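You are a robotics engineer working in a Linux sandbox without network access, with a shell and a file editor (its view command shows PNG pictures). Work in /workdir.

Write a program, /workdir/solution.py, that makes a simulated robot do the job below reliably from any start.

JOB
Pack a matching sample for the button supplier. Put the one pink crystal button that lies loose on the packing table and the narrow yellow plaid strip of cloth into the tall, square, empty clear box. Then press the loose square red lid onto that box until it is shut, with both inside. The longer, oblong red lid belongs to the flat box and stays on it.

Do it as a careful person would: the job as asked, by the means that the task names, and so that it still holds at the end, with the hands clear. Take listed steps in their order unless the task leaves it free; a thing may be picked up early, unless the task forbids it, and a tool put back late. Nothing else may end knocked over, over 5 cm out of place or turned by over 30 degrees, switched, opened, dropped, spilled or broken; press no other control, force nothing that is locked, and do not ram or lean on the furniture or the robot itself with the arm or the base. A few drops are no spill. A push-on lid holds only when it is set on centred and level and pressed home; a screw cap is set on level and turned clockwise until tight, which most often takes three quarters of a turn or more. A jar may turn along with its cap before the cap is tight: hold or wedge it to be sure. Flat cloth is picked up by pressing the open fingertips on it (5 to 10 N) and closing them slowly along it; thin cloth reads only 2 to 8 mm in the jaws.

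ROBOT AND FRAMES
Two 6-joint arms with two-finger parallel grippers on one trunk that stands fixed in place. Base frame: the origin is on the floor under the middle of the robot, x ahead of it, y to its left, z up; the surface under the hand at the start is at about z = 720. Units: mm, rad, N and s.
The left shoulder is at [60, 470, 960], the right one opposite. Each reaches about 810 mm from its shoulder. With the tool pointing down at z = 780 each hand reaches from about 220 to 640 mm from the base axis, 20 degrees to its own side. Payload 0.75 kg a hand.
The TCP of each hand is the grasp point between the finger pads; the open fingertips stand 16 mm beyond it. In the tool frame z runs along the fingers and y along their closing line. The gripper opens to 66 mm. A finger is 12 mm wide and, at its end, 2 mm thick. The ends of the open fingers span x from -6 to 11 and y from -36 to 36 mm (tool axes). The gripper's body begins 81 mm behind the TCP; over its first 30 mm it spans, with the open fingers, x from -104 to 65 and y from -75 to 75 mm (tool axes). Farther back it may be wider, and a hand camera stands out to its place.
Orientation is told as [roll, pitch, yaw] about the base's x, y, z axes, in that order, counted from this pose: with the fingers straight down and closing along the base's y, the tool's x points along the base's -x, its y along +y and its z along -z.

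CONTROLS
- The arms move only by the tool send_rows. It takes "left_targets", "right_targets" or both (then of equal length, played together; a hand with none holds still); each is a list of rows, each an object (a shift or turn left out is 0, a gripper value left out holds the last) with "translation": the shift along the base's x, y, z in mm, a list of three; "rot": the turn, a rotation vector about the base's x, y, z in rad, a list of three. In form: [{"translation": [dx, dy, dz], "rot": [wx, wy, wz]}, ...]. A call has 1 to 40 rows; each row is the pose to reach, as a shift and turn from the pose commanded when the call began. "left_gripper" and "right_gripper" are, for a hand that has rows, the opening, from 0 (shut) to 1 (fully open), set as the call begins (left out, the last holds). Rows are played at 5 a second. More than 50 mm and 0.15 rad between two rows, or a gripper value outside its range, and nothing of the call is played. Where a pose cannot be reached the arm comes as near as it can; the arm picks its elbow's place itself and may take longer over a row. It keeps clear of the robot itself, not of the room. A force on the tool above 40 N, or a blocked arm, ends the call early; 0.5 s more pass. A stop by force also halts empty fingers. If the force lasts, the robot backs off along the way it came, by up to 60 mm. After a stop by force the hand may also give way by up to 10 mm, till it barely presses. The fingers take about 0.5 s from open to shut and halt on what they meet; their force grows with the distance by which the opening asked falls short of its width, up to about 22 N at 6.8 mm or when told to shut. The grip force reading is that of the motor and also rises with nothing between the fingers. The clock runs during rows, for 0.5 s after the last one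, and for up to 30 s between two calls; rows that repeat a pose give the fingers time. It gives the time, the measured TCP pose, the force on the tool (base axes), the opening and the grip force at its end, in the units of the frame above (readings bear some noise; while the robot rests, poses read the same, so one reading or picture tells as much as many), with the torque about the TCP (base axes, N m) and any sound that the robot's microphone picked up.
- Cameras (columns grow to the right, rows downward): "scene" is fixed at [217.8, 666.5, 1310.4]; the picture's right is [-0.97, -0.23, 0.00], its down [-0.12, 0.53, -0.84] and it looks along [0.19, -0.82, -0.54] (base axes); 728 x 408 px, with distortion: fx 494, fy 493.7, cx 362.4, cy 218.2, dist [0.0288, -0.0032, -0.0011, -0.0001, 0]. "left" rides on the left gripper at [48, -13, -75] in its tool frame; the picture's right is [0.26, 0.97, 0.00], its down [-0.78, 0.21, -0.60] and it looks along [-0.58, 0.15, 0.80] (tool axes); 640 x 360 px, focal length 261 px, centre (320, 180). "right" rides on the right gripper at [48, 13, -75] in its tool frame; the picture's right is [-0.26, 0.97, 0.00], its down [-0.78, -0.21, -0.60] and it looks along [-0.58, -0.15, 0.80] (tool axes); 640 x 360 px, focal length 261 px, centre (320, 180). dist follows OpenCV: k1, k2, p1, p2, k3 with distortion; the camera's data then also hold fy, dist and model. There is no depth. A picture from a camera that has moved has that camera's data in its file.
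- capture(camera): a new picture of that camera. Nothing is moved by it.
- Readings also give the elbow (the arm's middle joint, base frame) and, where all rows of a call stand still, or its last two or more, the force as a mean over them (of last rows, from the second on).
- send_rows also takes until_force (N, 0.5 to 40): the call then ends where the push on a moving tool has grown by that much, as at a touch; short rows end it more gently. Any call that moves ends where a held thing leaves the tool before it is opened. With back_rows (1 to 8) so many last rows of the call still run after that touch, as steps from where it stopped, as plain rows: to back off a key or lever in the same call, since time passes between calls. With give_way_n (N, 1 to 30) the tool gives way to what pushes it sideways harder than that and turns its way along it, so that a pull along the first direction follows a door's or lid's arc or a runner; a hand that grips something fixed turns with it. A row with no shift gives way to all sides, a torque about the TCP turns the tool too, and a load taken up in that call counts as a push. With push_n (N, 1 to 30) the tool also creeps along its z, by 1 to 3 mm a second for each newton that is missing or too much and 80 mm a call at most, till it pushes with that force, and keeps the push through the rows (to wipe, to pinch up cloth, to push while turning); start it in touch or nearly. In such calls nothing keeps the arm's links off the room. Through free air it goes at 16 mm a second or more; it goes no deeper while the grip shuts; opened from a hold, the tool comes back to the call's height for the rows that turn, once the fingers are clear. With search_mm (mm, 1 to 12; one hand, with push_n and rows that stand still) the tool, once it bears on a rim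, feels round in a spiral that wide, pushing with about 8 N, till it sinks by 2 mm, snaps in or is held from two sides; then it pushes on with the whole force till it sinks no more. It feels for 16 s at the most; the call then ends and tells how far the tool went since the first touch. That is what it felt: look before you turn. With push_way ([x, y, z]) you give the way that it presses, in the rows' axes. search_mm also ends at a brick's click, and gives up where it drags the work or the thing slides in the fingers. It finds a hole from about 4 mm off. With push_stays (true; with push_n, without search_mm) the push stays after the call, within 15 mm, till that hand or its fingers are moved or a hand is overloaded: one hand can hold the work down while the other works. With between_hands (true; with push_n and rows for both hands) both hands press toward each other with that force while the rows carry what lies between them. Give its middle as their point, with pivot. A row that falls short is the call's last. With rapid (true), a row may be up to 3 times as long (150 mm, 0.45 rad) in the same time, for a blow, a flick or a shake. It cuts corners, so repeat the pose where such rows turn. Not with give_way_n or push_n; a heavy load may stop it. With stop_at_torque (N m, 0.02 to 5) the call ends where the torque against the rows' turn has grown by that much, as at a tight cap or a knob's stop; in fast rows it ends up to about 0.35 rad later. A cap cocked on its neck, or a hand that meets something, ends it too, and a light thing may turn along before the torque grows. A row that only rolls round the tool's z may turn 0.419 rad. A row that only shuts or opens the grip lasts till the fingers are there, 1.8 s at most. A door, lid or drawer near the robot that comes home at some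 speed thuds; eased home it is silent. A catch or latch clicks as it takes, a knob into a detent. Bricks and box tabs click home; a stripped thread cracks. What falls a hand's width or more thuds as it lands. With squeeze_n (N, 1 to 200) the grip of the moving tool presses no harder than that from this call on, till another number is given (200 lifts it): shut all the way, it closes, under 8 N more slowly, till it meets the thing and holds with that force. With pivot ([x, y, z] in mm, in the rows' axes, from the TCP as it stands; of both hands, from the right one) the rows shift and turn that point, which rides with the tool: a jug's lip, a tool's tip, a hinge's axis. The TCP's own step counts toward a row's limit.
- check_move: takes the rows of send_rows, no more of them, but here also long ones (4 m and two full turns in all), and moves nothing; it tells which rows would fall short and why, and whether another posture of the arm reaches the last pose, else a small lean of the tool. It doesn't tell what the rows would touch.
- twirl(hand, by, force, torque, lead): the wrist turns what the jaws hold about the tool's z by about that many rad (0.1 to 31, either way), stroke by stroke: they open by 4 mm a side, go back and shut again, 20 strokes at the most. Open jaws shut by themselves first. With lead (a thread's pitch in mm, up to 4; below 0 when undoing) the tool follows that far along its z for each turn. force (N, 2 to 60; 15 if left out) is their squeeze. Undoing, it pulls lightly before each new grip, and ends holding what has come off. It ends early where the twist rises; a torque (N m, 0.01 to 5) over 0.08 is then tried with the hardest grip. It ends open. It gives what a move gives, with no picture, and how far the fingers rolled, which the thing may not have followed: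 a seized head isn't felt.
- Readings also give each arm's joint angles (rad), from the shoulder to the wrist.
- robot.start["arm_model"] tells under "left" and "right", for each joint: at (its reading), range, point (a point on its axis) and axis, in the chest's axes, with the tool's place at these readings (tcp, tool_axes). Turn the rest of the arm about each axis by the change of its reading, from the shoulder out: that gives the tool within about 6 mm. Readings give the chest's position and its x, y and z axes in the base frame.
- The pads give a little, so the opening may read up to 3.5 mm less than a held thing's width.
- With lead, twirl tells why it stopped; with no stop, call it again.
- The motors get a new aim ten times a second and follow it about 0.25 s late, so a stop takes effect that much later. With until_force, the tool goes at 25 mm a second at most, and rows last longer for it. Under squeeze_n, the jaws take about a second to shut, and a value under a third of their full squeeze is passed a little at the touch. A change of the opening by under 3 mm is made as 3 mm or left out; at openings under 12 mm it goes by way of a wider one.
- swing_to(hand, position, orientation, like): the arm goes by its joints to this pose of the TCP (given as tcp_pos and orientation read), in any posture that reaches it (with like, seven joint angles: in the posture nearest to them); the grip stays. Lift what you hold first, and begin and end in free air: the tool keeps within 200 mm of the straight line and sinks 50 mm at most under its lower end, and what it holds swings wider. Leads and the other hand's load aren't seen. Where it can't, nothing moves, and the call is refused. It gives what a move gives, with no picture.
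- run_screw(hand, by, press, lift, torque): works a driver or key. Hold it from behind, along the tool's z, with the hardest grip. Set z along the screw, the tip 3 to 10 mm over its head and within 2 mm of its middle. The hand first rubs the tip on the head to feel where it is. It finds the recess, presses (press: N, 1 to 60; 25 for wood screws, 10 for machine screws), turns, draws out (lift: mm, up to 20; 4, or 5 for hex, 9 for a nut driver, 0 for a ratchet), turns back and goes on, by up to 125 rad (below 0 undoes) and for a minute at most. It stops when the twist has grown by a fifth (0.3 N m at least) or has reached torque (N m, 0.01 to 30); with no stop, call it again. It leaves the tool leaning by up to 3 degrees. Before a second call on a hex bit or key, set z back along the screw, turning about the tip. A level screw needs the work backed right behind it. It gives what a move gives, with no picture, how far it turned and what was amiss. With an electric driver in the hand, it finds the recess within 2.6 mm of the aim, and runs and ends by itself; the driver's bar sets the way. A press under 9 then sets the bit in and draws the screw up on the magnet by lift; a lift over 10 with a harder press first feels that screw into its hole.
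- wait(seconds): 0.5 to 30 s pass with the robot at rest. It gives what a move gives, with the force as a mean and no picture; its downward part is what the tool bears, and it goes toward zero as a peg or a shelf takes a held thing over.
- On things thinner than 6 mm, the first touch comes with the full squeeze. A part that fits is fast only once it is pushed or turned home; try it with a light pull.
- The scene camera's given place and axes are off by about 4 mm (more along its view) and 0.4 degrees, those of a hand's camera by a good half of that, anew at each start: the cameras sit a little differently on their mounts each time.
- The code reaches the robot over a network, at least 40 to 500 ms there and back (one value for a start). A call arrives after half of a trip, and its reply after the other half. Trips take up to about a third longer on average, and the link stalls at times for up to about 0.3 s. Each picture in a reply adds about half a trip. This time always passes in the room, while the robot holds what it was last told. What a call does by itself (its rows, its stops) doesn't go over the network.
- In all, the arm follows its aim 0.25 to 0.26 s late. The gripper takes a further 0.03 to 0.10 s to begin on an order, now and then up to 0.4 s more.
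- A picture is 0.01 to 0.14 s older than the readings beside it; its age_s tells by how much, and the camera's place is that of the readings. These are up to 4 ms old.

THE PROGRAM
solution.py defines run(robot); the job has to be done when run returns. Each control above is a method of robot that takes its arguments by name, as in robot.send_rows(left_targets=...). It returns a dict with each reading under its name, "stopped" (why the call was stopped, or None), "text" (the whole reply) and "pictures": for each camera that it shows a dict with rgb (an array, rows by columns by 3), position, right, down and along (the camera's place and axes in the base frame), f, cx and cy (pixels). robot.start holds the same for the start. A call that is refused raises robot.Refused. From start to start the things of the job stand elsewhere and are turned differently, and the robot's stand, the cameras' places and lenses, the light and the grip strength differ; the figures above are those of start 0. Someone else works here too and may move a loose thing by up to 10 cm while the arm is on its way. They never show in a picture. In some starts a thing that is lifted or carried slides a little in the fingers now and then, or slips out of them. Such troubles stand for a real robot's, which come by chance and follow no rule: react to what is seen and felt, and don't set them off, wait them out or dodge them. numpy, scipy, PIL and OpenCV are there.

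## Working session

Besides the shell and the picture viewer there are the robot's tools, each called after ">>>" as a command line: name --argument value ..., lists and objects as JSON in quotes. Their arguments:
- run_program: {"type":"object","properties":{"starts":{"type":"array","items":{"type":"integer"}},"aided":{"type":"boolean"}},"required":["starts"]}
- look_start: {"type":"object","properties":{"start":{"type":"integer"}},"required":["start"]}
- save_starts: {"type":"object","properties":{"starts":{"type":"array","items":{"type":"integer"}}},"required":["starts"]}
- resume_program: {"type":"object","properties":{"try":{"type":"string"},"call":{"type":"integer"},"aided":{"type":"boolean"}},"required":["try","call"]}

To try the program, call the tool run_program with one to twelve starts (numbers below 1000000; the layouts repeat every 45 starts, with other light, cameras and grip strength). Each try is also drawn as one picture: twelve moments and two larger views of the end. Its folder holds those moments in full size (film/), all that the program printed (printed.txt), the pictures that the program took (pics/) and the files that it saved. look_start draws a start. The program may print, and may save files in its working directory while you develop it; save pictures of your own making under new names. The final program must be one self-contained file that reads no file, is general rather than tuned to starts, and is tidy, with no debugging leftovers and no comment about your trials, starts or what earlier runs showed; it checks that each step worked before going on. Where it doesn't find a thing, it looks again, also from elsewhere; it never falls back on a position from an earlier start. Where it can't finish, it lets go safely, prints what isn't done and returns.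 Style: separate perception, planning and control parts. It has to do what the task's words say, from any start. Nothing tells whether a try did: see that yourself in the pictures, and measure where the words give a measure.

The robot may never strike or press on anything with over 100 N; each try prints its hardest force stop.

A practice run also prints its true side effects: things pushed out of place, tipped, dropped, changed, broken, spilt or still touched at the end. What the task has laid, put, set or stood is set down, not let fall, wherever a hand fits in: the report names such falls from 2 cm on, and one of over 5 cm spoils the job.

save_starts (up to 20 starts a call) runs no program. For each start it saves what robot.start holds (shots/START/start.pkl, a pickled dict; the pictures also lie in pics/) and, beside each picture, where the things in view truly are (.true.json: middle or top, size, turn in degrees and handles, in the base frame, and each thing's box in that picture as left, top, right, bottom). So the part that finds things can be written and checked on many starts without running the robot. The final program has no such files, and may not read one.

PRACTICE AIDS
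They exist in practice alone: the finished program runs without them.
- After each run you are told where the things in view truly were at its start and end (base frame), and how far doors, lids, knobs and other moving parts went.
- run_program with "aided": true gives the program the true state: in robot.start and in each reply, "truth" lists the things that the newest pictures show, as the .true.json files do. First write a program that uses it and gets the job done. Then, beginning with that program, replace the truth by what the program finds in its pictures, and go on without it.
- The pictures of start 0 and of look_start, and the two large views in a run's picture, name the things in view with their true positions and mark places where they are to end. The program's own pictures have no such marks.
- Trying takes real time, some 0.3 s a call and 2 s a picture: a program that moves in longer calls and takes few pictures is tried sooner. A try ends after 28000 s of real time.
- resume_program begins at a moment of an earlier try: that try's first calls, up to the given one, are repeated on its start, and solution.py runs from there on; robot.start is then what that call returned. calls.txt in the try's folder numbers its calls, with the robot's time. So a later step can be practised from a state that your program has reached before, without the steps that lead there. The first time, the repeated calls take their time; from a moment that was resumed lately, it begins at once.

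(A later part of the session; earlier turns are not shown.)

```bash
cd /workdir; cat src/a_base.py src/b_see.py
```

```text
"""Pack the loose pink button and the plaid strip into the tall clear box and press its lid shut.

Perception fits the outlines of known shapes in the pictures and feeds them to one filter, which
estimates where the things are and how far the joint readings and the cameras are off.  Planning
chooses hand poses and sliding paths from these estimates.  Control moves the soft arms to true
poses.  The job strings the steps together and checks each of them.

Lengths are in mm and angles in rad.  A pose is a 4 x 4 matrix; a hand's pose is that of the point
between its fingertips, with the tool's axes.
"""
from collections import namedtuple
from itertools import product

import cv2
import numpy as np
from scipy.spatial.transform import Rotation

SIDES = ("left", "right")
TABLE = 720.0
WORK_AREA = ((150.0, 730.0), (-330.0, 470.0))
BOX_HEIGHT = 93.0
BOX_WALL = 55.0
LID_RIM = 55.0
LID_RECESS = 5.0
LID_SEAT = 92.5
DEGREE = np.pi / 180


class Trouble(Exception):
    """A step cannot be finished."""


# ======================================================================================
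# Geometry
# ======================================================================================

def shift(x=0.0, y=0.0, z=0.0):
    pose = np.eye(4)
    pose[:3, 3] = x, y, z
    return pose


def turn(x=0.0, y=0.0, z=0.0):
    """The pose that turns by a rotation vector."""
    pose = np.eye(4)
    pose[:3, :3] = cv2.Rodrigues(np.array([x, y, z], float))[0]
    return pose


def from_twist(twist):
    return shift(*twist[:3]) @ turn(*twist[3:])


def to_twist(pose):
    return np.r_[pose[:3, 3], Rotation.from_matrix(pose[:3, :3]).as_rotvec()]


def invert(pose):
    inverse = np.eye(4)
    inverse[:3, :3] = pose[:3, :3].T
    inverse[:3, 3] = -pose[:3, 3] @ pose[:3, :3]
    return inverse


def transform(pose, points):
    return np.asarray(points, float) @ pose[:3, :3].T + pose[:3, 3]


def adjoint(pose):
    """Carries a twist from the pose's own frame to its parent frame."""
    rotation = pose[:3, :3]
    return np.block([[rotation, np.cross(pose[:3, 3], rotation.T).T], [np.zeros((3, 3)), rotation]])


def from_axes(axes, position):
    """The pose with these three axes, made exactly square."""
    left, _, right = np.linalg.svd(np.array(axes, float).T)
    pose = shift(*position)
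    pose[:3, :3] = left @ right
    return pose


def upright(x, y, z, yaw=0.0):
    return shift(x, y, z) @ turn(z=yaw)


def placed_at(pose, position):
    moved = pose.copy()
    moved[:3, 3] = position
    return moved


def yaw_of(pose):
    return np.arctan2(pose[1, 0], pose[0, 0])


def tilt_of(pose):
    return np.arccos(np.clip(pose[2, 2], -1, 1))


def step_between(start, end):
    """Shift and rotation vector from one pose to another, in base axes."""
    return np.r_[end[:3, 3] - start[:3, 3], to_twist(end @ invert(start))[3:]]


def blend(start, end, share):
    step = step_between(start, end) * share
    return placed_at(turn(*step[3:]) @ start, start[:3, 3] + step[:3])


def flat_distance(a, b):
    return float(np.hypot(*(a[:2, 3] - b[:2, 3])))


def wrap(angle, period=2 * np.pi):
    return (angle + period / 2) % period - period / 2


DOWN = turn(y=np.pi)
FINGERTIP = shift(5.5, 0.0, 16.0)


class Kinematics:
    """The chain of one arm, from its six joint angles to the fingertips."""

    JOINTS = [0, 1, 3, 4, 5, 6]
    WRIST = np.array([-5.5, 0.0, -216.0])

    def __init__(self, start, side):
        model, chest = start["arm_model"][side], np.array(start["chest position"])
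        self.zero = np.array(model["at"])[self.JOINTS]
        self.limits = np.array(model["range"])[self.JOINTS].T
        self.points = np.array(model["point"])[self.JOINTS] + chest
        self.axes = np.array(model["axis"])[self.JOINTS]
        self.axes /= np.linalg.norm(self.axes, axis=1, keepdims=True)
        self.home = from_axes(model["tool_axes"], model["tcp"] + chest) @ FINGERTIP
        self.shoulder = self.points[1]

    def chain(self, joints):
        """The hand's pose and, column by column, each joint's twist in the base frame."""
        pose, points, axes = np.eye(4), [], []
        for angle, point, axis in zip(joints - self.zero, self.points, self.axes):
            points.append(transform(pose, point))
            axes.append(pose[:3, :3] @ axis)
            link = turn(*(axis * angle))
            link[:3, 3] = point - link[:3, :3] @ point
            pose = pose @ link
        return pose @ self.home, np.c_[np.cross(points, axes), axes].T

    def hand(self, joints):
        return self.chain(joints)[0]

    def solve(self, goal, joints):
        """Joint angles for a pose, near the given ones; None if there are none."""
        weights = np.repeat([1.0, 200.0], 3)
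        for _ in range(40):
            pose, twists = self.chain(joints)
            error = step_between(pose, goal) * weights
            if np.abs(error).max() < 0.02:
                return joints
            slope = adjoint(shift(*-pose[:3, 3])) @ twists * weights[:, None]
            step = np.linalg.solve(slope.T @ slope + 25 * np.eye(6), slope.T @ error)
            joints = joints + step * min(1.0, 0.4 / np.abs(step).max())
        return None

    def posture(self, goal):
        """Joint angles for a pose with the elbow up and the forearm unrolled, or None."""
        bearing = self.bearing(transform(goal, self.WRIST))
        ahead = self.bearing(transform(self.home, self.WRIST))
        waist = self.zero[0] + (bearing - ahead) * np.sign(self.axes[0, 2])
        joints = np.array([waist, 0.3, 1.5, 0.0, 1.2, 0.0])
        pose, twists = self.chain(joints)
        across = (invert(pose) @ goal)[:2, :2]
        roll = np.arctan2(across[1, 0] - across[0, 1], across[0, 0] + across[1, 1])
        joints[5] = roll * np.sign(twists[3:, 5] @ pose[:3, 2])
        joints = self.solve(goal, joints)
        if joints is None:
            return None
        joints[5] = wrap(joints[5])
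        inside = (joints > self.limits[0] + 0.15) & (joints < self.limits[1] - 0.15)
        return joints if inside.all() and abs(joints[3]) < 1.3 and joints[4] > 0.25 else None

    def stretch(self, pose):
        """How far the wrist is from the shoulder."""
        return float(np.linalg.norm(transform(pose, self.WRIST) - self.shoulder))

    def bearing(self, point):
        return np.arctan2(point[1] - self.shoulder[1], point[0] - self.shoulder[0])

    def range_to(self, point):
        return float(np.hypot(*(point[:2] - self.shoulder[:2])))


# ======================================================================================
# Perception
# ======================================================================================

def rounded_ring(half_x, half_y, radius, z):
    angles = (np.arange(4)[:, None] + np.linspace(0, 1, 7)) * np.pi / 2
    corners = np.array([[1, 1], [-1, 1], [-1, -1], [1, -1]]) * [half_x - radius, half_y - radius]
    x, y = corners[:, :1] + radius * np.cos(angles), corners[:, 1:] + radius * np.sin(angles)
    return np.c_[x.ravel(), y.ravel(), np.full(x.size, z)]


def lid_hull(half_x, half_y, radius):
    profile = ((0.7, -8.6), (0.0, 5.6), (0.4, 7.0), (1.4, 8.1), (3.0, 8.6))
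    return np.vstack([rounded_ring(half_x - inset, half_y - inset, radius - inset, z) for inset, z in profile])


Shape = namedtuple("Shape", "hull feature contrast symmetry heights freedom")
SHAPES = {
    "lid": Shape(lid_hull(62.3, 62.3, 28.6), "red", 0.15, np.pi / 2, TABLE + np.array([9, 40, 70, 96]), (14, 8)),
    "oblong lid": Shape(lid_hull(84.8, 48.8, 29.4), "red", 0.15, np.pi, [TABLE + 59.5], (1, 0.3)),
    "box": Shape(np.vstack([rounded_ring(59, 59, 26.5, 91.8), rounded_ring(59, 59, 26.5, 89.8),
                            rounded_ring(49.1, 49.1, 21.5, 1.5)]), "shade", 0.04, np.pi / 2, [TABLE], (0.3, 0.1)),
}
Fit = namedtuple("Fit", "view information gradient support coverage surprise searched")


def table_white(rgb):
    """The colour in which a camera shows the white table."""
    pixels = rgb.reshape(-1, 3)[::7].astype(np.float32)
    order = np.argsort(pixels.sum(axis=1))
    return np.median(pixels[order[int(0.8 * len(order)):int(0.95 * len(order))]], axis=0)


class Picture:
    """One picture: its lens, its colour features and the joint readings that belong to it."""

    def __init__(self, camera, data, joints, white):
        self.camera, self.joints = camera, joints
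        self.focal = np.array([data["f"], data.get("fy", data["f"])])
        self.centre = np.array([data["cx"], data["cy"]]) - 0.5
        self.distortion = np.zeros(5) if data.get("dist") is None else np.array(data["dist"], float)
        colour = cv2.GaussianBlur(data["rgb"].astype(np.float32), (0, 0), 0.7) / white
        red, green, blue = cv2.split(colour)
        brightest = colour.max(axis=2)
        self.features = {
            "red": red - green,
            "shade": 1 - colour.mean(axis=2),
            "pink": np.minimum(red - green, 2.5 * (blue - green)) / (brightest + 0.1),
            "yellow": (np.minimum(red, green) - blue - np.abs(red - 1.15 * green) / 2) / (brightest + 0.1),
        }
        self.is_red = (red - np.maximum(green, blue)) > 0.35 * brightest + 0.03
        self.is_dark = (brightest < 0.36) & ~self.is_red
        self.is_plain = (brightest - colour.min(axis=2) < 0.17 * brightest) & (brightest > 0.42)
        self.blind = {"red": self.is_dark.astype(np.float32),
                      "shade": (self.is_dark | self.is_red).astype(np.float32)}

    def project(self, points):
        """Pixels of points that are given in the camera's frame."""
        plane = points[..., :2] / np.maximum(points[..., 2:], 1.0)
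        if self.distortion.any():
            k1, k2, p1, p2, k3 = self.distortion
            x, y = plane[..., 0], plane[..., 1]
            r2 = np.minimum(x * x + y * y, 2.0)
            gain = 1 + r2 * (k1 + r2 * (k2 + r2 * k3)) + 2 * (p1 * y + p2 * x)
            plane = np.stack([x * gain + p2 * r2, y * gain + p1 * r2], axis=-1)
        return plane * self.focal + self.centre

    def cast(self, camera, pixels, height):
        """Where the rays through these pixels meet a level plane."""
        plane = (np.reshape(pixels, (-1, 1, 2)) - self.centre) / self.focal
        plane = cv2.undistortPoints(plane, np.eye(3), self.distortion)[:, 0]
        rays = np.c_[plane, np.ones(len(plane))] @ camera[:3, :3].T
        return camera[:3, 3] + rays * (height - camera[2, 3]) / np.minimum(rays[:, 2:], -1e-3)

    def top_view(self, camera, image, middle, height, half, outside=0.0):
        """An image resampled onto a level square, one cell to the mm, with rows along x."""
        steps = np.arange(-half, half + 1.0)
        x, y = np.meshgrid(middle[0] + steps, middle[1] + steps, indexing="ij")
        points = np.stack([x, y, np.full_like(x, height)], axis=-1)
        return sample(image, self.project(transform(invert(camera), points)), outside)


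def sample(image, pixels, outside=0.0):
    return cv2.remap(image.astype(np.float32, copy=False), pixels.astype(np.float32), None,
                     cv2.INTER_LINEAR, borderMode=cv2.BORDER_CONSTANT, borderValue=outside)


def silhouette(picture, shape, view, count):
    """Points along a convex shape's outline: on the shape, in the picture, and outward normals."""
    seen = transform(view, shape.hull)
    pixels = picture.project(seen)
    first = cv2.convexHull(pixels.astype(np.float32), returnPoints=False)[:, 0]
    second = np.roll(first, -1)
    sides = pixels[second] - pixels[first]
    lengths = np.hypot(*sides.T) + 1e-9
    ends = np.cumsum(lengths)
    along = np.arange(count) * ends[-1] / count
    k = np.searchsorted(ends, along, "right")
    share = 1 - (ends[k] - along) / lengths[k]
    depth = np.maximum(seen[:, 2], 1.0)
    share = share * depth[first[k]] / (share * depth[first[k]] + (1 - share) * depth[second[k]])
    points = shape.hull[first[k]] + share[:, None] * (shape.hull[second[k]] - shape.hull[first[k]])
    normals = sides[k, ::-1] * [1, -1] / lengths[k, None]
    return points, picture.project(transform(view, points)), normals


def outline_score(picture, shape, pixels, normals, gap):
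    """How well each row of pixels runs along the edge of the shape's colour; 1 is best."""
    inner, outer = pixels - gap * normals, pixels + gap * normals
    feature, blind = picture.features[shape.feature], picture.blind[shape.feature]
    inside = sample(feature, inner)
    score = np.clip((inside - sample(feature, outer)) / shape.contrast, -1, 1)
    if shape.feature == "red":
        score = np.where(inside > shape.contrast, np.maximum(score, 0.25), -1)
    return np.where(sample(blind, inner, 1) + sample(blind, outer, 1) > 0.3, 0.1, score).mean(axis=1)


def find_edges(picture, shape, pixels, normals, reach):
    """For each outline point: was an edge found, is it hidden, and how far out does it lie."""
    steps = np.arange(-reach - 1.5, reach + 1.6, 0.5)
    lines = pixels[:, None] + steps[:, None] * normals[:, None]
    beside = 1.5 * normals[:, None, ::-1] * [1, -1]
    values = sum(sample(picture.features[shape.feature], lines + k * beside) for k in (-1, 0, 1)) / 3
    blind = cv2.dilate(sample(picture.blind[shape.feature], lines, 1), np.ones((1, 11))) > 0.3
    drop = np.where(blind[:, 2:-2], 0, values[:, :-4] - values[:, 4:])
    steps, before, peak, after = steps[3:-3], drop[:, :-2], drop[:, 1:-1], drop[:, 2:]
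    is_peak = (peak > 0.4 * shape.contrast) & (peak >= np.maximum(before, after)) & (np.minimum(before, after) > 0)
    best = np.argmax(is_peak * np.sqrt(np.abs(peak)) * np.exp(-0.5 * (steps / reach) ** 2), axis=1)
    found, before, peak, after = (table[np.arange(len(best)), best] for table in (is_peak, before, peak, after))
    hidden = blind[:, blind.shape[1] // 2]
    if shape.feature == "red":
        hidden = hidden | (values.min(axis=1) > shape.contrast) & (values[:, -1] > 0.5 * values[:, 0])
    offset = steps[best] + 0.25 * (before - after) / np.minimum(before - 2 * peak + after, -1e-6)
    return found & ~hidden, hidden, offset


def pixel_slopes(picture, view, points):
    """How the pixels of a shape's points move with a twist of the shape."""
    seen = transform(view, points)
    depth = np.maximum(seen[:, 2], 1.0)[:, None, None]
    by_shift = np.concatenate([np.broadcast_to(np.eye(2), (len(seen), 2, 2)), -seen[:, :2, None] / depth], axis=2)
    by_shift = by_shift * picture.focal[:, None] / depth @ view[:3, :3]
    return np.concatenate([by_shift, np.cross(points[:, None], by_shift)], axis=2)


def coarse_offset(picture, shape, view, spread):
    """The shift in the picture, within the uncertainty, that lays the outline on its edges."""
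    points, pixels, normals = silhouette(picture, shape, view, 80)
    slopes = pixel_slopes(picture, view, points)
    common = slopes.mean(axis=0)
    scatter = common @ spread @ common.T + np.eye(2)
    warp = np.sqrt(np.einsum("nij,jk,nik->n", slopes - common, spread, slopes - common).mean())
    gap = float(np.clip(warp, 2, 6))
    radius = min(3.5 * np.sqrt(np.linalg.eigvalsh(scatter)[-1]), 90)
    offsets = np.reshape(np.meshgrid(*2 * [np.linspace(-radius, radius, 2 * int(radius / gap * 1.5) + 1)]), (2, -1)).T
    unlikely = np.einsum("ni,ij,nj->n", offsets, np.linalg.inv(scatter), offsets)
    scores = outline_score(picture, shape, pixels + offsets[:, None], normals, gap) - 0.005 * unlikely
    return offsets[np.argmax(scores)], gap, radius


def fit_outline(picture, shape, view, spread):
    """Lays a shape on its edges, given its expected pose in the camera and that pose's covariance."""
    if view[2, 3] < 40 or np.abs(view[:2, 3]).max() > 2 * view[2, 3]:
        return None
    tolerance = max(0.9, 0.8 * picture.focal[0] / np.linalg.norm(view[:3, 3]))
    offset, gap, radius = coarse_offset(picture, shape, view, spread)
    error = np.zeros(6)
    for reach in np.ceil(np.array([2 * gap, 2 * gap, 1.5 * gap, gap, 2, 2]) * max(1, tolerance / 1.5)):
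        current = view @ from_twist(error)
        points, pixels, normals = silhouette(picture, shape, current, 160)
        found, hidden, distance = find_edges(picture, shape, pixels + offset, normals, reach)
        if found.sum() < 15:
            return None
        slopes = np.einsum("ni,nij->nj", normals, pixel_slopes(picture, current, points))[found]
        misses = distance[found]
        distance = misses + normals[found] @ offset
        for _ in range(4):
            weights = 0.12 / (0.5 * tolerance) ** 2 / (1 + (misses / max(reach / 4, 0.5 * tolerance)) ** 2)
            information, gradient = slopes.T * weights @ slopes, slopes.T * weights @ distance
            step = np.linalg.solve(np.eye(6) + spread @ information, spread @ gradient - error)
            misses = distance - slopes @ step
        error, offset = error + step, np.zeros(2)
    good = np.sum(np.abs(misses) < tolerance)
    return Fit(current, information, gradient, good / np.sum(~hidden), good / len(hidden),
               error @ np.linalg.solve(spread, error), radius > 20 * tolerance)


def sweep(picture, camera, shape, height):
    """The upright poses on the table whose outlines match the picture best, with their scores."""
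    cell, to_camera, results = 72.0, invert(camera), []
    offsets = np.array([(x, y, 0.0) for x, y in product(np.arange(-34, 35, 4), repeat=2)]) @ camera[:3, :3]
    for x, y in product(*(np.arange(low + cell / 2, high + cell / 2, cell) for low, high in WORK_AREA)):
        middle = transform(to_camera, [x, y, height + shape.hull[:, 2].mean()])
        if middle[2] < 100 or np.any(np.abs(picture.project(middle) - picture.centre) > picture.centre + 30):
            continue
        gap, best = max(2.0, 3.0 * picture.focal[0] / middle[2]), (-1.0, None)
        for yaw in np.arange(0, shape.symmetry - 1e-6, 7.5 * DEGREE):
            view = to_camera @ upright(x, y, height, yaw)
            points, _, normals = silhouette(picture, shape, view, 48)
            pixels = picture.project(transform(view, points) + offsets[:, None])
            scores = outline_score(picture, shape, pixels, normals, gap)
            if scores.max() > best[0]:
                best = scores.max(), camera @ shift(*offsets[np.argmax(scores)]) @ view
        if best[0] > 0.4:
            results.append(best)
    return sorted(results, key=lambda result: -result[0])


class World:
    """A Kalman filter over the joint offsets, the cameras' mounts and the poses of the things."""

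    CAMERAS = ("left", "right", "scene")
    BLOCKS = ("left joints", "right joints", "jitter") + CAMERAS + tuple(SHAPES)

    def __init__(self, start, chains, joints):
        self.chains, self.state, self.holder = chains, {"jitter": np.eye(4)}, {}
        self.covariance = np.zeros((6 * len(self.BLOCKS),) * 2)
        self.last_joints = dict(joints)
        for side in SIDES:
            self.state[side + " joints"] = np.zeros(6)
            self._reset(side + " joints", np.array([1.2, 1.5, 1.5, 2.5, 2.5, 2.5]) * DEGREE)
        for camera in self.CAMERAS:
            data = start["pictures"][camera]
            pose = from_axes([data["right"], data["down"], data["along"]], data["position"])
            if camera in SIDES:
                pose = invert(chains[camera].hand(joints[camera])) @ pose
            self.state[camera] = pose
            self._reset(camera, np.repeat([1.7, 0.25 * DEGREE] if camera in SIDES else [5, 0.4 * DEGREE], 3))

    def _span(self, block):
        first = 6 * self.BLOCKS.index(block)
        return slice(first, first + 6)

    def _reset(self, block, deviations):
        span = self._span(block)
        self.covariance[span, :] = self.covariance[:, span] = 0
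        self.covariance[span, span] = np.diag(np.square(deviations))

    def _locate(self, name, joints, state):
        """The pose of a camera or thing, and its twist in the base frame for each filter entry."""
        pose, slopes = state[name], np.zeros((6, len(self.covariance)))
        side = name if name in SIDES else self.holder.get(name)
        if side:
            hand, slopes[:, self._span(side + " joints")] = self.chains[side].chain(
                joints[side] + state[side + " joints"])
            pose = hand @ pose
        slopes[:, self._span(name)] = adjoint(pose)
        if name in self.CAMERAS:
            pose = pose @ state["jitter"]
            slopes[:, self._span("jitter")] = adjoint(pose)
        return pose, slopes

    def _view(self, picture, name, state):
        camera, camera_slopes = self._locate(picture.camera, picture.joints, state)
        thing, thing_slopes = self._locate(name, picture.joints, state)
        return invert(camera) @ thing, adjoint(invert(thing)) @ (thing_slopes - camera_slopes)

    def _corrected(self, change):
        return {block: value + change[self._span(block)] if value.ndim == 1
                else value @ from_twist(change[self._span(block)]) for block, value in self.state.items()}

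    def offsets(self, side):
        return self.state[side + " joints"]

    def knows(self, name):
        return name in self.state

    def pose(self, name):
        """A thing's pose: in the base frame, or in the frame of the hand that holds it."""
        return self.state[name]

    def camera(self, picture):
        return self._locate(picture.camera, picture.joints, self.state)[0]

    def put(self, name, pose, across, height, tilt, yaw, holder=None):
        """Starts a thing's estimate afresh, with these standard deviations."""
        self.state[name], self.holder[name] = pose, holder
        self._reset(name, [across, across, height, tilt * DEGREE, tilt * DEGREE, yaw * DEGREE])

    def forget(self, name):
        self.state.pop(name, None)
        self.holder.pop(name, None)

    def begin(self, picture):
        """Allows for the sag that changes with the posture and for each picture's own error."""
        for side in SIDES:
            travel = np.abs(picture.joints[side] - self.last_joints[side]).max()
            span = self._span(side + " joints")
            self.covariance[span, span] += np.eye(6) * travel * (0.06 * DEGREE) ** 2
        self.last_joints = picture.joints
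        self.state["jitter"] = np.eye(4)
        self._reset("jitter", np.repeat([0.5, 0.1 * DEGREE], 3))

    def match(self, picture, name):
        view, slopes = self._view(picture, name, self.state)
        return fit_outline(picture, SHAPES[name], view, slopes @ self.covariance @ slopes.T)

    def absorb(self, picture, name, fit):
        change = np.zeros(len(self.covariance))
        for _ in range(3):
            view, slopes = self._view(picture, name, self._corrected(change))
            miss = to_twist(invert(fit.view) @ view) - slopes @ change
            link = self.covariance @ slopes.T
            gain = link @ np.linalg.inv(np.eye(6) + fit.information @ slopes @ link)
            change = gain @ (fit.gradient - fit.information @ miss)
        self.state = self._corrected(change)
        self.covariance -= gain @ fit.information @ link.T
        self.covariance = (self.covariance + self.covariance.T) / 2

    def track(self, picture, name):
        """Refines a thing's pose from a picture; False if it does not show where expected."""
        fit = self.match(picture, name) if self.knows(name) else None
        if fit is None or fit.surprise > 30:
            return False
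        if fit.support < (0.7 if fit.searched else 0.6) or fit.coverage < (0.45 if fit.searched else 0.25):
            return False
        self.absorb(picture, name, fit)
        return True

    def candidates(self, picture, name):
        """Rough poses, best first, at which a thing may stand in a picture."""
        camera, shape = self.camera(picture), SHAPES[name]
        found = [result for height in shape.heights for result in sweep(picture, camera, shape, height)]
        found = [pose for _, pose in sorted(found, key=lambda result: -result[0])[:12]]
        return [pose for pose in found if name != "box" or looks_empty(picture, camera, pose)][:5]

    def assume(self, name, pose):
        """Starts a thing's estimate from a rough pose, keeping to the side that was called its front."""
        if self.knows(name) and not self.holder[name]:
            step = SHAPES[name].symmetry
            pose = pose @ turn(z=step * round((yaw_of(self.pose(name)) - yaw_of(pose)) / step))
        self.put(name, pose, 15, *SHAPES[name].freedom, 6)

    def find(self, picture, name):
        """Searches a whole picture for a thing and starts its estimate anew; False if it is not there."""
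        saved = dict(self.state), dict(self.holder), self.covariance
        best = 0.45, None
        for pose in self.candidates(picture, name):
            self.covariance = saved[2].copy()
            self.assume(name, pose)
            fit = self.match(picture, name)
            if fit is not None and fit.support > 0.68 and fit.surprise < 30 and fit.coverage > best[0]:
                best = fit.coverage, pose, fit
        self.state, self.holder, self.covariance = saved
        if best[1] is None:
            return False
        self.assume(name, best[1])
        self.absorb(picture, name, self.match(picture, name))
        return True


def looks_empty(picture, camera, box):
    """Tells the box from the clear tubs that are full of buttons."""
    steps = np.linspace(-42, 42, 22)
    floor = np.array([[(x, y, z) for x, y in product(steps, steps)] for z in (5.0, 50.0)])
    pixels = picture.project(transform(invert(camera) @ box, floor))
    packed = (picture.features["yellow"] > 0.1) | (picture.features["pink"] > 0.1)
    counted = sample(~(picture.is_dark | picture.is_red | packed), pixels) > 0.9
    shade = picture.features["shade"]
    smooth = picture.is_plain & (np.abs(shade - cv2.blur(shade, (7, 7))) < 0.04)
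    return counted.any() and sample(smooth, pixels)[counted].mean() > 0.6


def coloured_patches(picture, camera, mask, height):
    """The middle and area of each patch of a mask that lies in the work area, on a level plane."""
    for contour in cv2.findContours(mask.astype(np.uint8), cv2.RETR_EXTERNAL, cv2.CHAIN_APPROX_NONE)[0]:
        if len(contour) < 6:
            continue
        outline = picture.cast(camera, cv2.convexHull(contour).astype(float), height)
        moments = cv2.moments(outline[:, :2].astype(np.float32))
        if moments["m00"] > 1:
            middle = np.array([moments["m10"] / moments["m00"], moments["m01"] / moments["m00"], height])
            if all(low < value < high for value, (low, high) in zip(middle, WORK_AREA)):
                yield middle, moments["m00"]


def find_button(picture, camera, height=TABLE + 2.6):
    """The middle of the pink button that lies by itself, or None."""
    pink, best = picture.features["pink"] > 0.13, (0.75, None)
    ignored = picture.is_dark | picture.is_red | (picture.features["yellow"] > 0.1)
    radius = np.hypot(*np.mgrid[-40:41, -40:41])
    for middle, area in coloured_patches(picture, camera, pink, height):
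        if 55 < area < 300:
            plain, counted = (picture.top_view(camera, mask, middle, height, 40) for mask in (picture.is_plain, ~ignored))
            around = (radius > 11) & (radius < 40) & (counted > 0.9)
            score = plain[around].mean() - 0.1 * abs(np.log(area / 150)) if around.sum() > 1200 else 0
            if score > best[0]:
                best = score, middle
    return best[1]


Strip = namedtuple("Strip", "middle points depth")


def find_strip(picture, camera, height=TABLE + 1):
    """The yellow plaid strip: its middle, its points, and a map of their distance from its edge."""
    yellow = picture.features["yellow"] > 0.2
    joined = cv2.morphologyEx(yellow.astype(np.uint8), cv2.MORPH_CLOSE, np.ones((5, 5)))
    disc, half, best = cv2.getStructuringElement(cv2.MORPH_ELLIPSE, (13, 13)), 85, (200, None)
    for middle, area in coloured_patches(picture, camera, joined, height):
        if not 120 < area < 7000:
            continue
        cloth, plain = (picture.top_view(camera, mask, middle, height, half, 0) > 0.5 for mask in (yellow, picture.is_plain))
        cloth = cv2.morphologyEx(cloth.astype(np.uint8), cv2.MORPH_CLOSE, disc) & ~plain
        labels = cv2.connectedComponents(cv2.dilate(cloth, disc))[1] * cloth
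        if not labels.any():
            continue
        cloth = (labels == np.bincount(labels[labels > 0]).argmax()).astype(np.uint8)
        around = cv2.dilate(cloth, disc, iterations=3) > cv2.dilate(cloth, disc)
        if best[0] < cloth.sum() < 3000 and plain[around].mean() > 0.4:
            cells = np.argwhere(cloth)[::5]
            points = np.c_[cells - half, np.zeros(len(cells))] + middle
            best = cloth.sum(), Strip(middle, points, cv2.distanceTransform(cloth, cv2.DIST_L2, 5))
    return best[1]
```

```bash
cd /workdir; cat src/c_plan.py src/d_act.py
```

```text
# ======================================================================================
# Planning
# ======================================================================================

Prism = namedtuple("Prism", "pose half_x half_y radius top")
PLATFORM = Prism(shift(-328), 500, 900, 1, 835)
LONGEST_STRETCH = 577.0
TRAVEL_HEIGHT = TABLE + 135
AIM = np.array([0.0, -0.27, 0.963])


def outline_distance(prism, points):
    """How far points lie outside a prism's outline, seen from above."""
    local = np.abs(transform(invert(prism.pose), points)[..., :2])
    beyond = local - [prism.half_x - prism.radius, prism.half_y - prism.radius]
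    return np.linalg.norm(np.maximum(beyond, 0), axis=-1) + np.minimum(beyond.max(axis=-1), 0) - prism.radius


def hand_points(opening):
    """Points on the fingers, the rail and the cameras, in the hand's frame."""
    sections = ((0, -5, 5, 2), (-16, -10, 9, 8), (-40, -19, 17, 15), (-66, -30, 26, 25), (-96, -26, 20, 26))
    points = [(x, sign * (opening / 2 + y), z) for z, back, front, thick in sections
              for x, y, sign in product((back, front), (0, thick), (1, -1))]
    points += product((-35, 25), (-76, -38, 0, 38, 76), (-96, -116))
    points += product((40, 62), (-25, 0, 25), (-89, -110))
    points += product((-116, -90, -60), (-22, 22), (-113, -156))
    return np.array(points, float)


def hand_pose(position, yaw, lean=0.0, toward=0.0):
    """Fingers down and turned by yaw, then leant so that they point a little toward a bearing."""
    return shift(*position) @ turn(lean * np.sin(toward), -lean * np.cos(toward)) @ turn(z=yaw) @ DOWN


def backed_off(pose, distance):
    return pose @ shift(z=-distance)


def edge_grip(edge, flip, out, height, lean=0.0, along=0.0):
    """The hand astride one of the four edges of a square thing, in that thing's frame."""
    return turn(z=edge * np.pi / 2) @ shift(along, out, height) @ turn(y=-lean) @ turn(z=flip * np.pi) @ DOWN


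def box_prism(box):
    return Prism(box, 62, 62, 27, TABLE + BOX_HEIGHT + 8)


class Planner:
    """Chooses hand poses and the box's path from the estimates; it moves nothing."""

    def __init__(self, chains, world):
        self.chains, self.world = chains, world

    def obstacles(self, *names):
        sizes = {"box": (60, 60, 26, BOX_HEIGHT), "lid": (63, 63, 28, 17), "oblong lid": (86, 50, 29, 10)}
        prisms = []
        for name in names or sizes:
            if self.world.knows(name) and not self.world.holder[name]:
                pose, (*outline, height) = self.world.pose(name), sizes[name]
                prisms.append(Prism(upright(*pose[:3, 3], yaw_of(pose)), *outline, pose[2, 3] + height))
        return prisms

    def clearance(self, pose, opening, obstacles):
        points = transform(pose, hand_points(opening))
        return min(np.maximum(outline_distance(prism, points), points[:, 2] - prism.top).min()
                   for prism in [PLATFORM, *obstacles])

    def may_fit(self, side, pose, opening, obstacles, margin):
        return 200 < self.chains[side].stretch(pose) < LONGEST_STRETCH and self.clearance(pose, opening, obstacles) > margin

    def fits(self, side, pose, opening=66, obstacles=(), margin=5):
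        return self.may_fit(side, pose, opening, obstacles, margin) and self.chains[side].posture(pose) is not None

    def nearer_side(self, point):
        return min(SIDES, key=lambda side: self.chains[side].range_to(point))

    def parking(self, side):
        sign = np.sign(self.chains[side].shoulder[1])
        return hand_pose([290, 400 * sign, 1000], 0.0)

    def eased(self, side, pose):
        """The pose, leant outward as little as brings it into reach."""
        bearing = self.chains[side].bearing(pose[:3, 3])
        for lean in np.arange(0, 50, 4) * DEGREE:
            leant = placed_at(turn(lean * np.sin(bearing), -lean * np.cos(bearing)) @ pose, pose[:3, 3])
            if self.chains[side].stretch(leant) < LONGEST_STRETCH:
                break
        return leant

    def _aimed(self, side, target, distance, attitude):
        mount = self.world.pose(side)
        return placed_at(attitude, target - attitude[:3, :3] @ transform(mount, AIM * distance))

    def viewpoint(self, side, target, distance=300, roll=0.0, sway=0.0):
        """A pose from which the hand's camera sees a point clear of the fingers, or None."""
        bearing = self.chains[side].bearing(target)
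        for lean, share, farther in product(np.arange(0, 50, 8) * DEGREE, (1, 0.6, 0), (0, 50)):
            attitude = turn(sway * np.cos(bearing), sway * np.sin(bearing)) @ hand_pose(
                [0, 0, 0], bearing + share * roll, lean, bearing)
            pose = self._aimed(side, target, distance + farther, attitude)
            if pose[2, 3] > TRAVEL_HEIGHT - 10 and self.fits(side, pose, 66, self.obstacles(), 25):
                return pose
        return None

    def lookout(self, side, box):
        """A viewpoint on the box that leaves the other hand room to work over it, or None."""
        target = box[:3, 3] + [0, 0, 75]
        inward = -np.sign(self.chains[side].shoulder[1]) * np.pi / 2
        room = [Prism(box, 185, 185, 185, 2000)]
        for distance, lean, share in product((390, 440, 490), np.array([24, 32, 40]) * DEGREE, (0.3, 0.7, 1, 0)):
            toward = inward + share * (self.chains[side].bearing(target) - inward)
            pose = self._aimed(side, target, distance, hand_pose([0, 0, 0], toward, lean, toward))
            if pose[2, 3] > TRAVEL_HEIGHT and self.fits(side, pose, 66, room, 5):
                return pose
        return None

    def _first_grasp(self, options, opening):
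        """Of (cost, side, pose) options at the table, the cheapest that the hand can take."""
        obstacles = self.obstacles()
        for margin, (_, side, pose) in product((14, 6), sorted(options, key=lambda option: option[0])):
            if all(self.fits(side, backed_off(pose, back), opening, obstacles, margin) for back in (0, 45)):
                return side, pose
        return None, None

    def _leans(self, side, point):
        """(lean, bearing) pairs: upright, or leant outward, toward the robot or away from the box."""
        bearings = [self.chains[side].bearing(point), np.pi]
        if self.world.knows("box"):
            bearings.append(np.arctan2(*(self.world.pose("box")[:2, 3] - point[:2])[::-1]))
        return [(0.0, 0.0), *product(np.array([10, 18, 26, 34, 42]) * DEGREE, bearings)]

    def button_grasp(self, button, strip, opening):
        options = []
        for side in SIDES:
            bearing = self.chains[side].bearing(button)
            for (lean, toward), yaw in product(self._leans(side, button), np.arange(-12, 12) * 15 * DEGREE):
                pose = hand_pose(button, yaw, lean, toward)
                if abs(pose[2, 1]) > 0.06:
                    continue
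                pose = pose @ shift(x=np.clip(7 * pose[2, 0], -3, 3))
                pose[2, 3] = TABLE + 5 * abs(pose[2, 0])
                cost = lean / DEGREE + 4 * abs(wrap(yaw - bearing)) + 0.05 * self.chains[side].range_to(button)
                if strip is not None:
                    local = np.abs(transform(invert(pose), strip.points))
                    cost += 2 * np.sum((local[:, 0] < 7) & (local[:, 1] < opening / 2 + 5))
                options.append((cost, side, pose))
        return self._first_grasp(options, opening)

    def strip_grasp(self, strip, opening):
        """Both fingertips on the cloth, closing along it, where it will hang shortest."""
        half = len(strip.depth) // 2
        spots = strip.points[:, :2] - strip.middle[:2] + half
        hang = np.linalg.norm(spots[:, None] - spots, axis=2).max(axis=1)
        steps = np.linspace(-1, 1, 9)[:, None] * (opening / 2 + 2)
        options = []
        for yaw in np.arange(-24, 24) * 7.5 * DEGREE:
            lines = spots[:, None] + steps * [-np.sin(yaw), np.cos(yaw)]
            depth = np.minimum(sample(strip.depth, lines[..., ::-1]), 6)
            merit = depth.min(axis=1) + depth.mean(axis=1) - 0.15 * hang
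            spot = strip.points[np.argmax(merit)]
            for side, lean in product(SIDES, np.array([0, 10, -10, 20, -20, 32, -32]) * DEGREE):
                pose = hand_pose([*spot[:2], TABLE + 5 * abs(np.sin(lean))], yaw, lean, yaw)
                roll = wrap(yaw - self.chains[side].bearing(spot))
                cost = -8 * merit.max() + abs(lean) / DEGREE + 3 * abs(roll) + 0.05 * self.chains[side].range_to(spot)
                options.append((cost, side, pose))
        return self._first_grasp(options, opening)

    def release_pose(self, side, box, hand, height, offset):
        """The upright hand inside the box, turned as little as may be from how it is, or None."""
        bearing = self.chains[side].bearing(box[:3, 3])
        wanted = bearing + np.clip(wrap(yaw_of(hand @ invert(DOWN)) - bearing), -1.2, 1.2)
        yaws = yaw_of(box) + np.arange(8) * np.pi / 4
        for yaw in sorted(yaws, key=lambda yaw: abs(wrap(yaw - wanted))):
            pose = hand_pose([*box[:2, 3], TABLE + height], yaw) @ shift(*offset)
            if self.fits(side, pose, 36, self.obstacles("lid", "oblong lid")):
                return pose
        return None

    def box_route(self, box, cost, obstacles, loose):
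        """Poses along a free path to the spot of least cost; cost(x, y) is infinite where unfit."""
        cells = np.stack(np.meshgrid(np.arange(240, 730, 5.0), np.arange(-220, 330, 5.0), indexing="ij"), axis=-1)
        cells = np.concatenate([cells, np.zeros_like(cells[..., :1])], axis=-1)
        attitude = turn(z=yaw_of(box))
        rim = transform(attitude, rounded_ring(62, 62, 27, 0))[::2]
        room = np.full(cells.shape[:2], 500.0)
        for prism in obstacles:
            room = np.minimum(room, outline_distance(prism, cells[..., None, :] + rim).min(axis=-1))
        space = room.copy()
        if len(loose):
            gaps = outline_distance(box_prism(attitude), loose - cells[..., None, :]).min(axis=-1)
            room, space = np.minimum(room, gaps + 5), np.minimum(space, gaps - 25)

        def least_room(starts, ends):
            lines = starts[:, None] + np.linspace(0, 1, 40)[:, None] * (ends - starts)[:, None]
            return sample(room, (lines[..., 1::-1] - cells[0, 0, 1::-1]) / 5).min(axis=1)

        start = box[None, :3, 3] * [1, 1, 0]
        needed = min(10.0, least_room(start, start)[0] - 1)
        spots = cells.reshape(-1, 3)
        costs = cost(spots) + 8 * np.maximum(14 - space.ravel(), 0) + np.where(room.ravel() > 2, 0, np.inf)
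        corners = np.vstack([start, cells[::5, ::5].reshape(-1, 3)])
        corners = corners[least_room(np.broadcast_to(start, corners.shape), corners) > needed]
        for index in np.argsort(costs)[:300]:
            goal = spots[index]
            free = corners[least_room(corners, np.broadcast_to(goal, corners.shape)) > min(needed, room.flat[index] - 1)]
            if np.isfinite(costs[index]) and len(free):
                corner = free[np.argmin(np.linalg.norm(free - start, axis=1) * 1.01 + np.linalg.norm(free - goal, axis=1))]
                legs = [np.linspace(a, b, int(np.linalg.norm(b - a) / 12) + 2)[1:] for a, b in ((start[0], corner), (corner, goal))]
                return [placed_at(box, [x, y, TABLE]) for x, y, _ in np.vstack([start, *legs])]
        return None

    def slide_grip(self, route, height, opening, obstacles):
        """The arm and edge grip that slide the box farthest along a route, and the part they cover."""
        travelled = np.cumsum([0] + [flat_distance(a, b) for a, b in zip(route, route[1:])])
        styles = [(lean * DEGREE, 0) for lean in (0, 18, -18, 28, -28, 36, -36)]
        styles += [(sign * 45 * DEGREE, -sign * along) for sign, along in product((1, -1), (0, 15))]
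        options = []
        for side, edge, flip, (lean, along) in product(SIDES, range(4), range(2), styles):
            grip = edge_grip(edge, flip, BOX_WALL, height(lean), lean, along)
            count = 0
            while count < len(route) and self.may_fit(side, route[count] @ grip, opening, obstacles, 8):
                count += 1
            if count > 1:
                stretch = max(self.chains[side].stretch(route[k] @ grip) for k in (0, count - 1))
                merit = travelled[count - 1] + 40 * (count == len(route)) - 30 * lean ** 2 - 0.2 * max(stretch - 540, 0)
                options.append((merit - 2 * (flip != (lean < 0)), side, grip, count))
        for _, side, grip, count in sorted(options, key=lambda option: -option[0]):
            ends = [backed_off(route[k] @ grip, back) for k, back in product((0, count - 1), (0, 45))]
            postures = [self.chains[side].posture(pose) for pose in ends]
            if all(joints is not None for joints in postures) and np.ptp([joints[5] for joints in postures]) < 2:
                return side, grip, route[:count]
        return None, None, None

    def lid_path(self, side, box, lid_in_hand):
        """Hand poses that hook the tilted lid over a corner of the box, draw it across and level it."""
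        to_hand = invert(lid_in_hand)
        bearing = self.chains[side].bearing(box[:3, 3])
        options = []
        for quarter, corner in product(range(4), product((1, -1), repeat=2)):
            low = np.array([*corner, 0]) / np.sqrt(2)
            if low @ to_hand[:3, 3] < 15:
                continue
            frame = box @ turn(z=quarter * np.pi / 2)
            stages = ((13, 132, 11), (13, 107, 11), (-9, 107, 11), (-13, 101, 6), (-17, 95, 1), (-19, 91, 0))
            lids = [frame @ shift(*(low * out + [0, 0, z])) @ turn(*np.cross([0, 0, tilt * DEGREE], low))
                    for out, z, tilt in stages]
            outward = -(frame[:3, :3] @ low)[:2] @ [np.cos(bearing), np.sin(bearing)]
            stretch = self.chains[side].stretch(lids[-1] @ to_hand)
            options.append((0.02 * max(stretch - 520, 0) - outward, [lid @ to_hand for lid in lids]))
        for _, poses in sorted(options, key=lambda option: option[0]):
            if all(self.fits(side, poses[k], 22) for k in (0, 1, -1)):
                return poses
        return None

    def lid_grip(self, side, lid, box, opening):
        """The rim grip that is best backed from below and also serves to set the lid on, or None."""
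        under = [prism for prism in self.obstacles("oblong lid", "box")
                 if outline_distance(prism, lid[:3, 3]) < 0 and prism.top > lid[2, 3] - 30]
        options = []
        for edge, flip in product(range(4), range(2)):
            grip = edge_grip(edge, flip, LID_RIM, LID_RECESS)
            pressed = transform(lid, grip[:3, 3] * 0.8)
            backing = min([max(outline_distance(prism, pressed), -10) for prism in under], default=0)
            joints = self.chains[side].posture(lid @ grip)
            if joints is not None and all(self.fits(side, backed_off(lid @ grip, back), opening,
                                                    self.obstacles("oblong lid", "box"), -1 if under else 6) for back in (0, 45)):
                path = self.lid_path(side, box, invert(grip))
                if path is not None:
                    options.append((backing + abs(self.chains[side].posture(path[0])[5] - joints[5]), grip))
        return min(options, key=lambda option: option[0])[1] if options else None

    def free_spot(self, side, hand, load):
        """A hand pose near the given one that sets a load, given in the hand's frame, on the bare table."""
        options = []
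        for x, y in product(np.arange(280, 520, 20), np.arange(-300, 320, 20)):
            pose = upright(x, y, TABLE, yaw_of(hand @ load)) @ invert(load)
            if all(outline_distance(prism, [x, y, TABLE]) > 85 for prism in self.obstacles()):
                options.append((flat_distance(pose, hand), side, pose))
        return self._first_grasp(options, 33)[1]


# ======================================================================================
# Control
# ======================================================================================

class Mishap(Trouble):
    """Something went wrong that another try may put right."""


class Link:
    """The line to the robot: keeps the newest readings and what has been heard."""

    def __init__(self, robot):
        self.robot, self.reading, self.heard = robot, robot.start, ""
        self.white = {camera: table_white(data["rgb"]) for camera, data in robot.start["pictures"].items()}

    def joints(self):
        return {side: np.array(self.reading[side + "_joint angles"])[Kinematics.JOINTS] for side in SIDES}

    def send(self, side, rows, opening):
        """Plays rows; returns why they did not all run, or None."""
        order = {side + "_targets": rows}
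        if opening is not None:
            order[side + "_gripper"] = min(opening / 66, 1.0)
        try:
            self.reading = self.robot.send_rows(**order)
        except self.robot.Refused as refusal:
            raise Mishap(f"a move was refused: {refusal}")
        self.heard += str(self.reading.get("heard") or "")
        return self.reading["stopped"] or ("out of reach" if "out of reach" in self.reading["text"] else None)

    def picture(self, camera):
        data = self.robot.capture(camera=camera)["pictures"][camera]
        return Picture(camera, data, self.joints(), self.white[camera])


class Arm:
    """Moves one hand to true poses, leading each joint by its sag and by its friction."""

    FRICTION = np.array([0.15, 1.15, 0.35, 0.15, 0.25, 0.2]) * DEGREE

    def __init__(self, side, link, chain, world):
        self.side, self.link, self.chain, self.world = side, link, chain, world
        self.command = self.aim = self._joints()
        self.sag, self.direction = np.zeros(6), np.zeros(6)

    def _joints(self):
        return self.link.joints()[self.side]

    def pose(self):
        return self.chain.hand(self._joints() + self.world.offsets(self.side))

    def opening(self):
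        return self.link.reading[self.side + "_opening"]

    def _leg(self, start, goal, pace):
        """True joint angles along a straight line of the fingertips."""
        end = self.chain.posture(goal)
        if end is None:
            end = self.chain.solve(goal, start)
        if end is None or self.chain.stretch(goal) > 597 or np.any(np.clip(end, *self.chain.limits) != end):
            raise Mishap(f"the {self.side} hand cannot reach where it should go")
        first, swing = self.chain.hand(start), np.abs(end - start).max()
        count = int(max(np.linalg.norm(goal[:3, 3] - first[:3, 3]) / pace, swing / min(0.13, pace / 130))) + 1
        for share in np.arange(1, count + 1) / count:
            between, pose = start + share * (end - start), blend(first, goal, share)
            if abs(end - start)[3:].max() > 1.2:
                pose = placed_at(self.chain.hand(between), pose[:3, 3])
            joints = self.chain.solve(pose, between) if self.chain.stretch(pose) < 597 else None
            yield between if joints is None else joints

    def _play(self, commands, opening):
        poses = [self.chain.hand(self.command)]
        reached = []
        for command in commands + commands[-1:]:
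            last, pose = poses[-1], self.chain.hand(command)
            step = step_between(last, pose)
            count = int(max(np.linalg.norm(step[:3]) / 48, np.linalg.norm(step[3:]) / 0.145)) + 1
            poses += [blend(last, pose, (k + 1) / count) for k in range(count)]
            reached += [command] * count
        for first in range(0, len(reached), 40):
            steps = [step_between(poses[first], pose) for pose in poses[first + 1:first + 41]]
            rows = [{"translation": step[:3].tolist(), "rot": step[3:].tolist()} for step in steps]
            stop = self.link.send(self.side, rows, opening)
            if stop:
                self.aim, self.direction = self._joints(), np.zeros(6)
                self.command = self.aim + self.sag
                raise Mishap(f"the {self.side} hand was stopped: {stop}")
        self.command = commands[-1]

    def move(self, *goals, pace=35, opening=None, touching=False):
        """Goes through the poses at pace mm a row; returns the last one's miss, in base axes."""
        offsets = self.world.offsets(self.side)
        path = [(self.aim if touching else self._joints()) + offsets]
        for goal in goals:
            path += self._leg(path[-1], goal, pace)
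        commands, anchor = [], path[0]
        for joints in path[1:]:
            moved = np.abs(joints - anchor) > 0.06 * DEGREE
            self.direction = np.where(moved, np.sign(joints - anchor), self.direction)
            anchor = np.where(moved, joints, anchor)
            commands.append(joints - offsets + self.sag + self.direction * self.FRICTION)
        self._play(commands, opening)
        self.aim = path[-1] - offsets
        if not touching:
            self.sag = self.command - self._joints() - self.direction * self.FRICTION
            self.aim = self._joints()
        return self.pose()[:3, 3] - goals[-1][:3, 3]

    def grip(self, opening):
        self._play([self.command], opening)
        return self.opening()

    def approach(self, goal, stops, pace=12):
        """Comes in along the fingers, halting at these distances to learn the joints' lag."""
        for back in stops:
            miss = self.move(backed_off(goal, back), pace=min(pace, max(4, back / 2)))
            if miss[2] > 8:
                raise Mishap(f"the {self.side} hand met something on its way down")

    def touch_down(self, goal, push):
        """Lowers the fingertips onto the surface at a pose and leaves them aimed push mm below it."""
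        for depth in (2, 5, 8, 11):
            lag = self.move(shift(z=-depth) @ goal, pace=3, touching=True)[2]
            if lag > min(push, 2.5) - 0.5:
                break
        if lag < push - 1.5:
            self.move(shift(z=lag - depth - push) @ goal, pace=3, touching=True)

    def withdraw(self, distance=45, pace=8):
        """Draws the hand back along its fingers, or straight up where that is out of reach."""
        pose = self.pose()
        goal = backed_off(pose, distance)
        self.move(goal if self.chain.stretch(goal) < 595 else shift(z=distance) @ pose, pace=pace)
```

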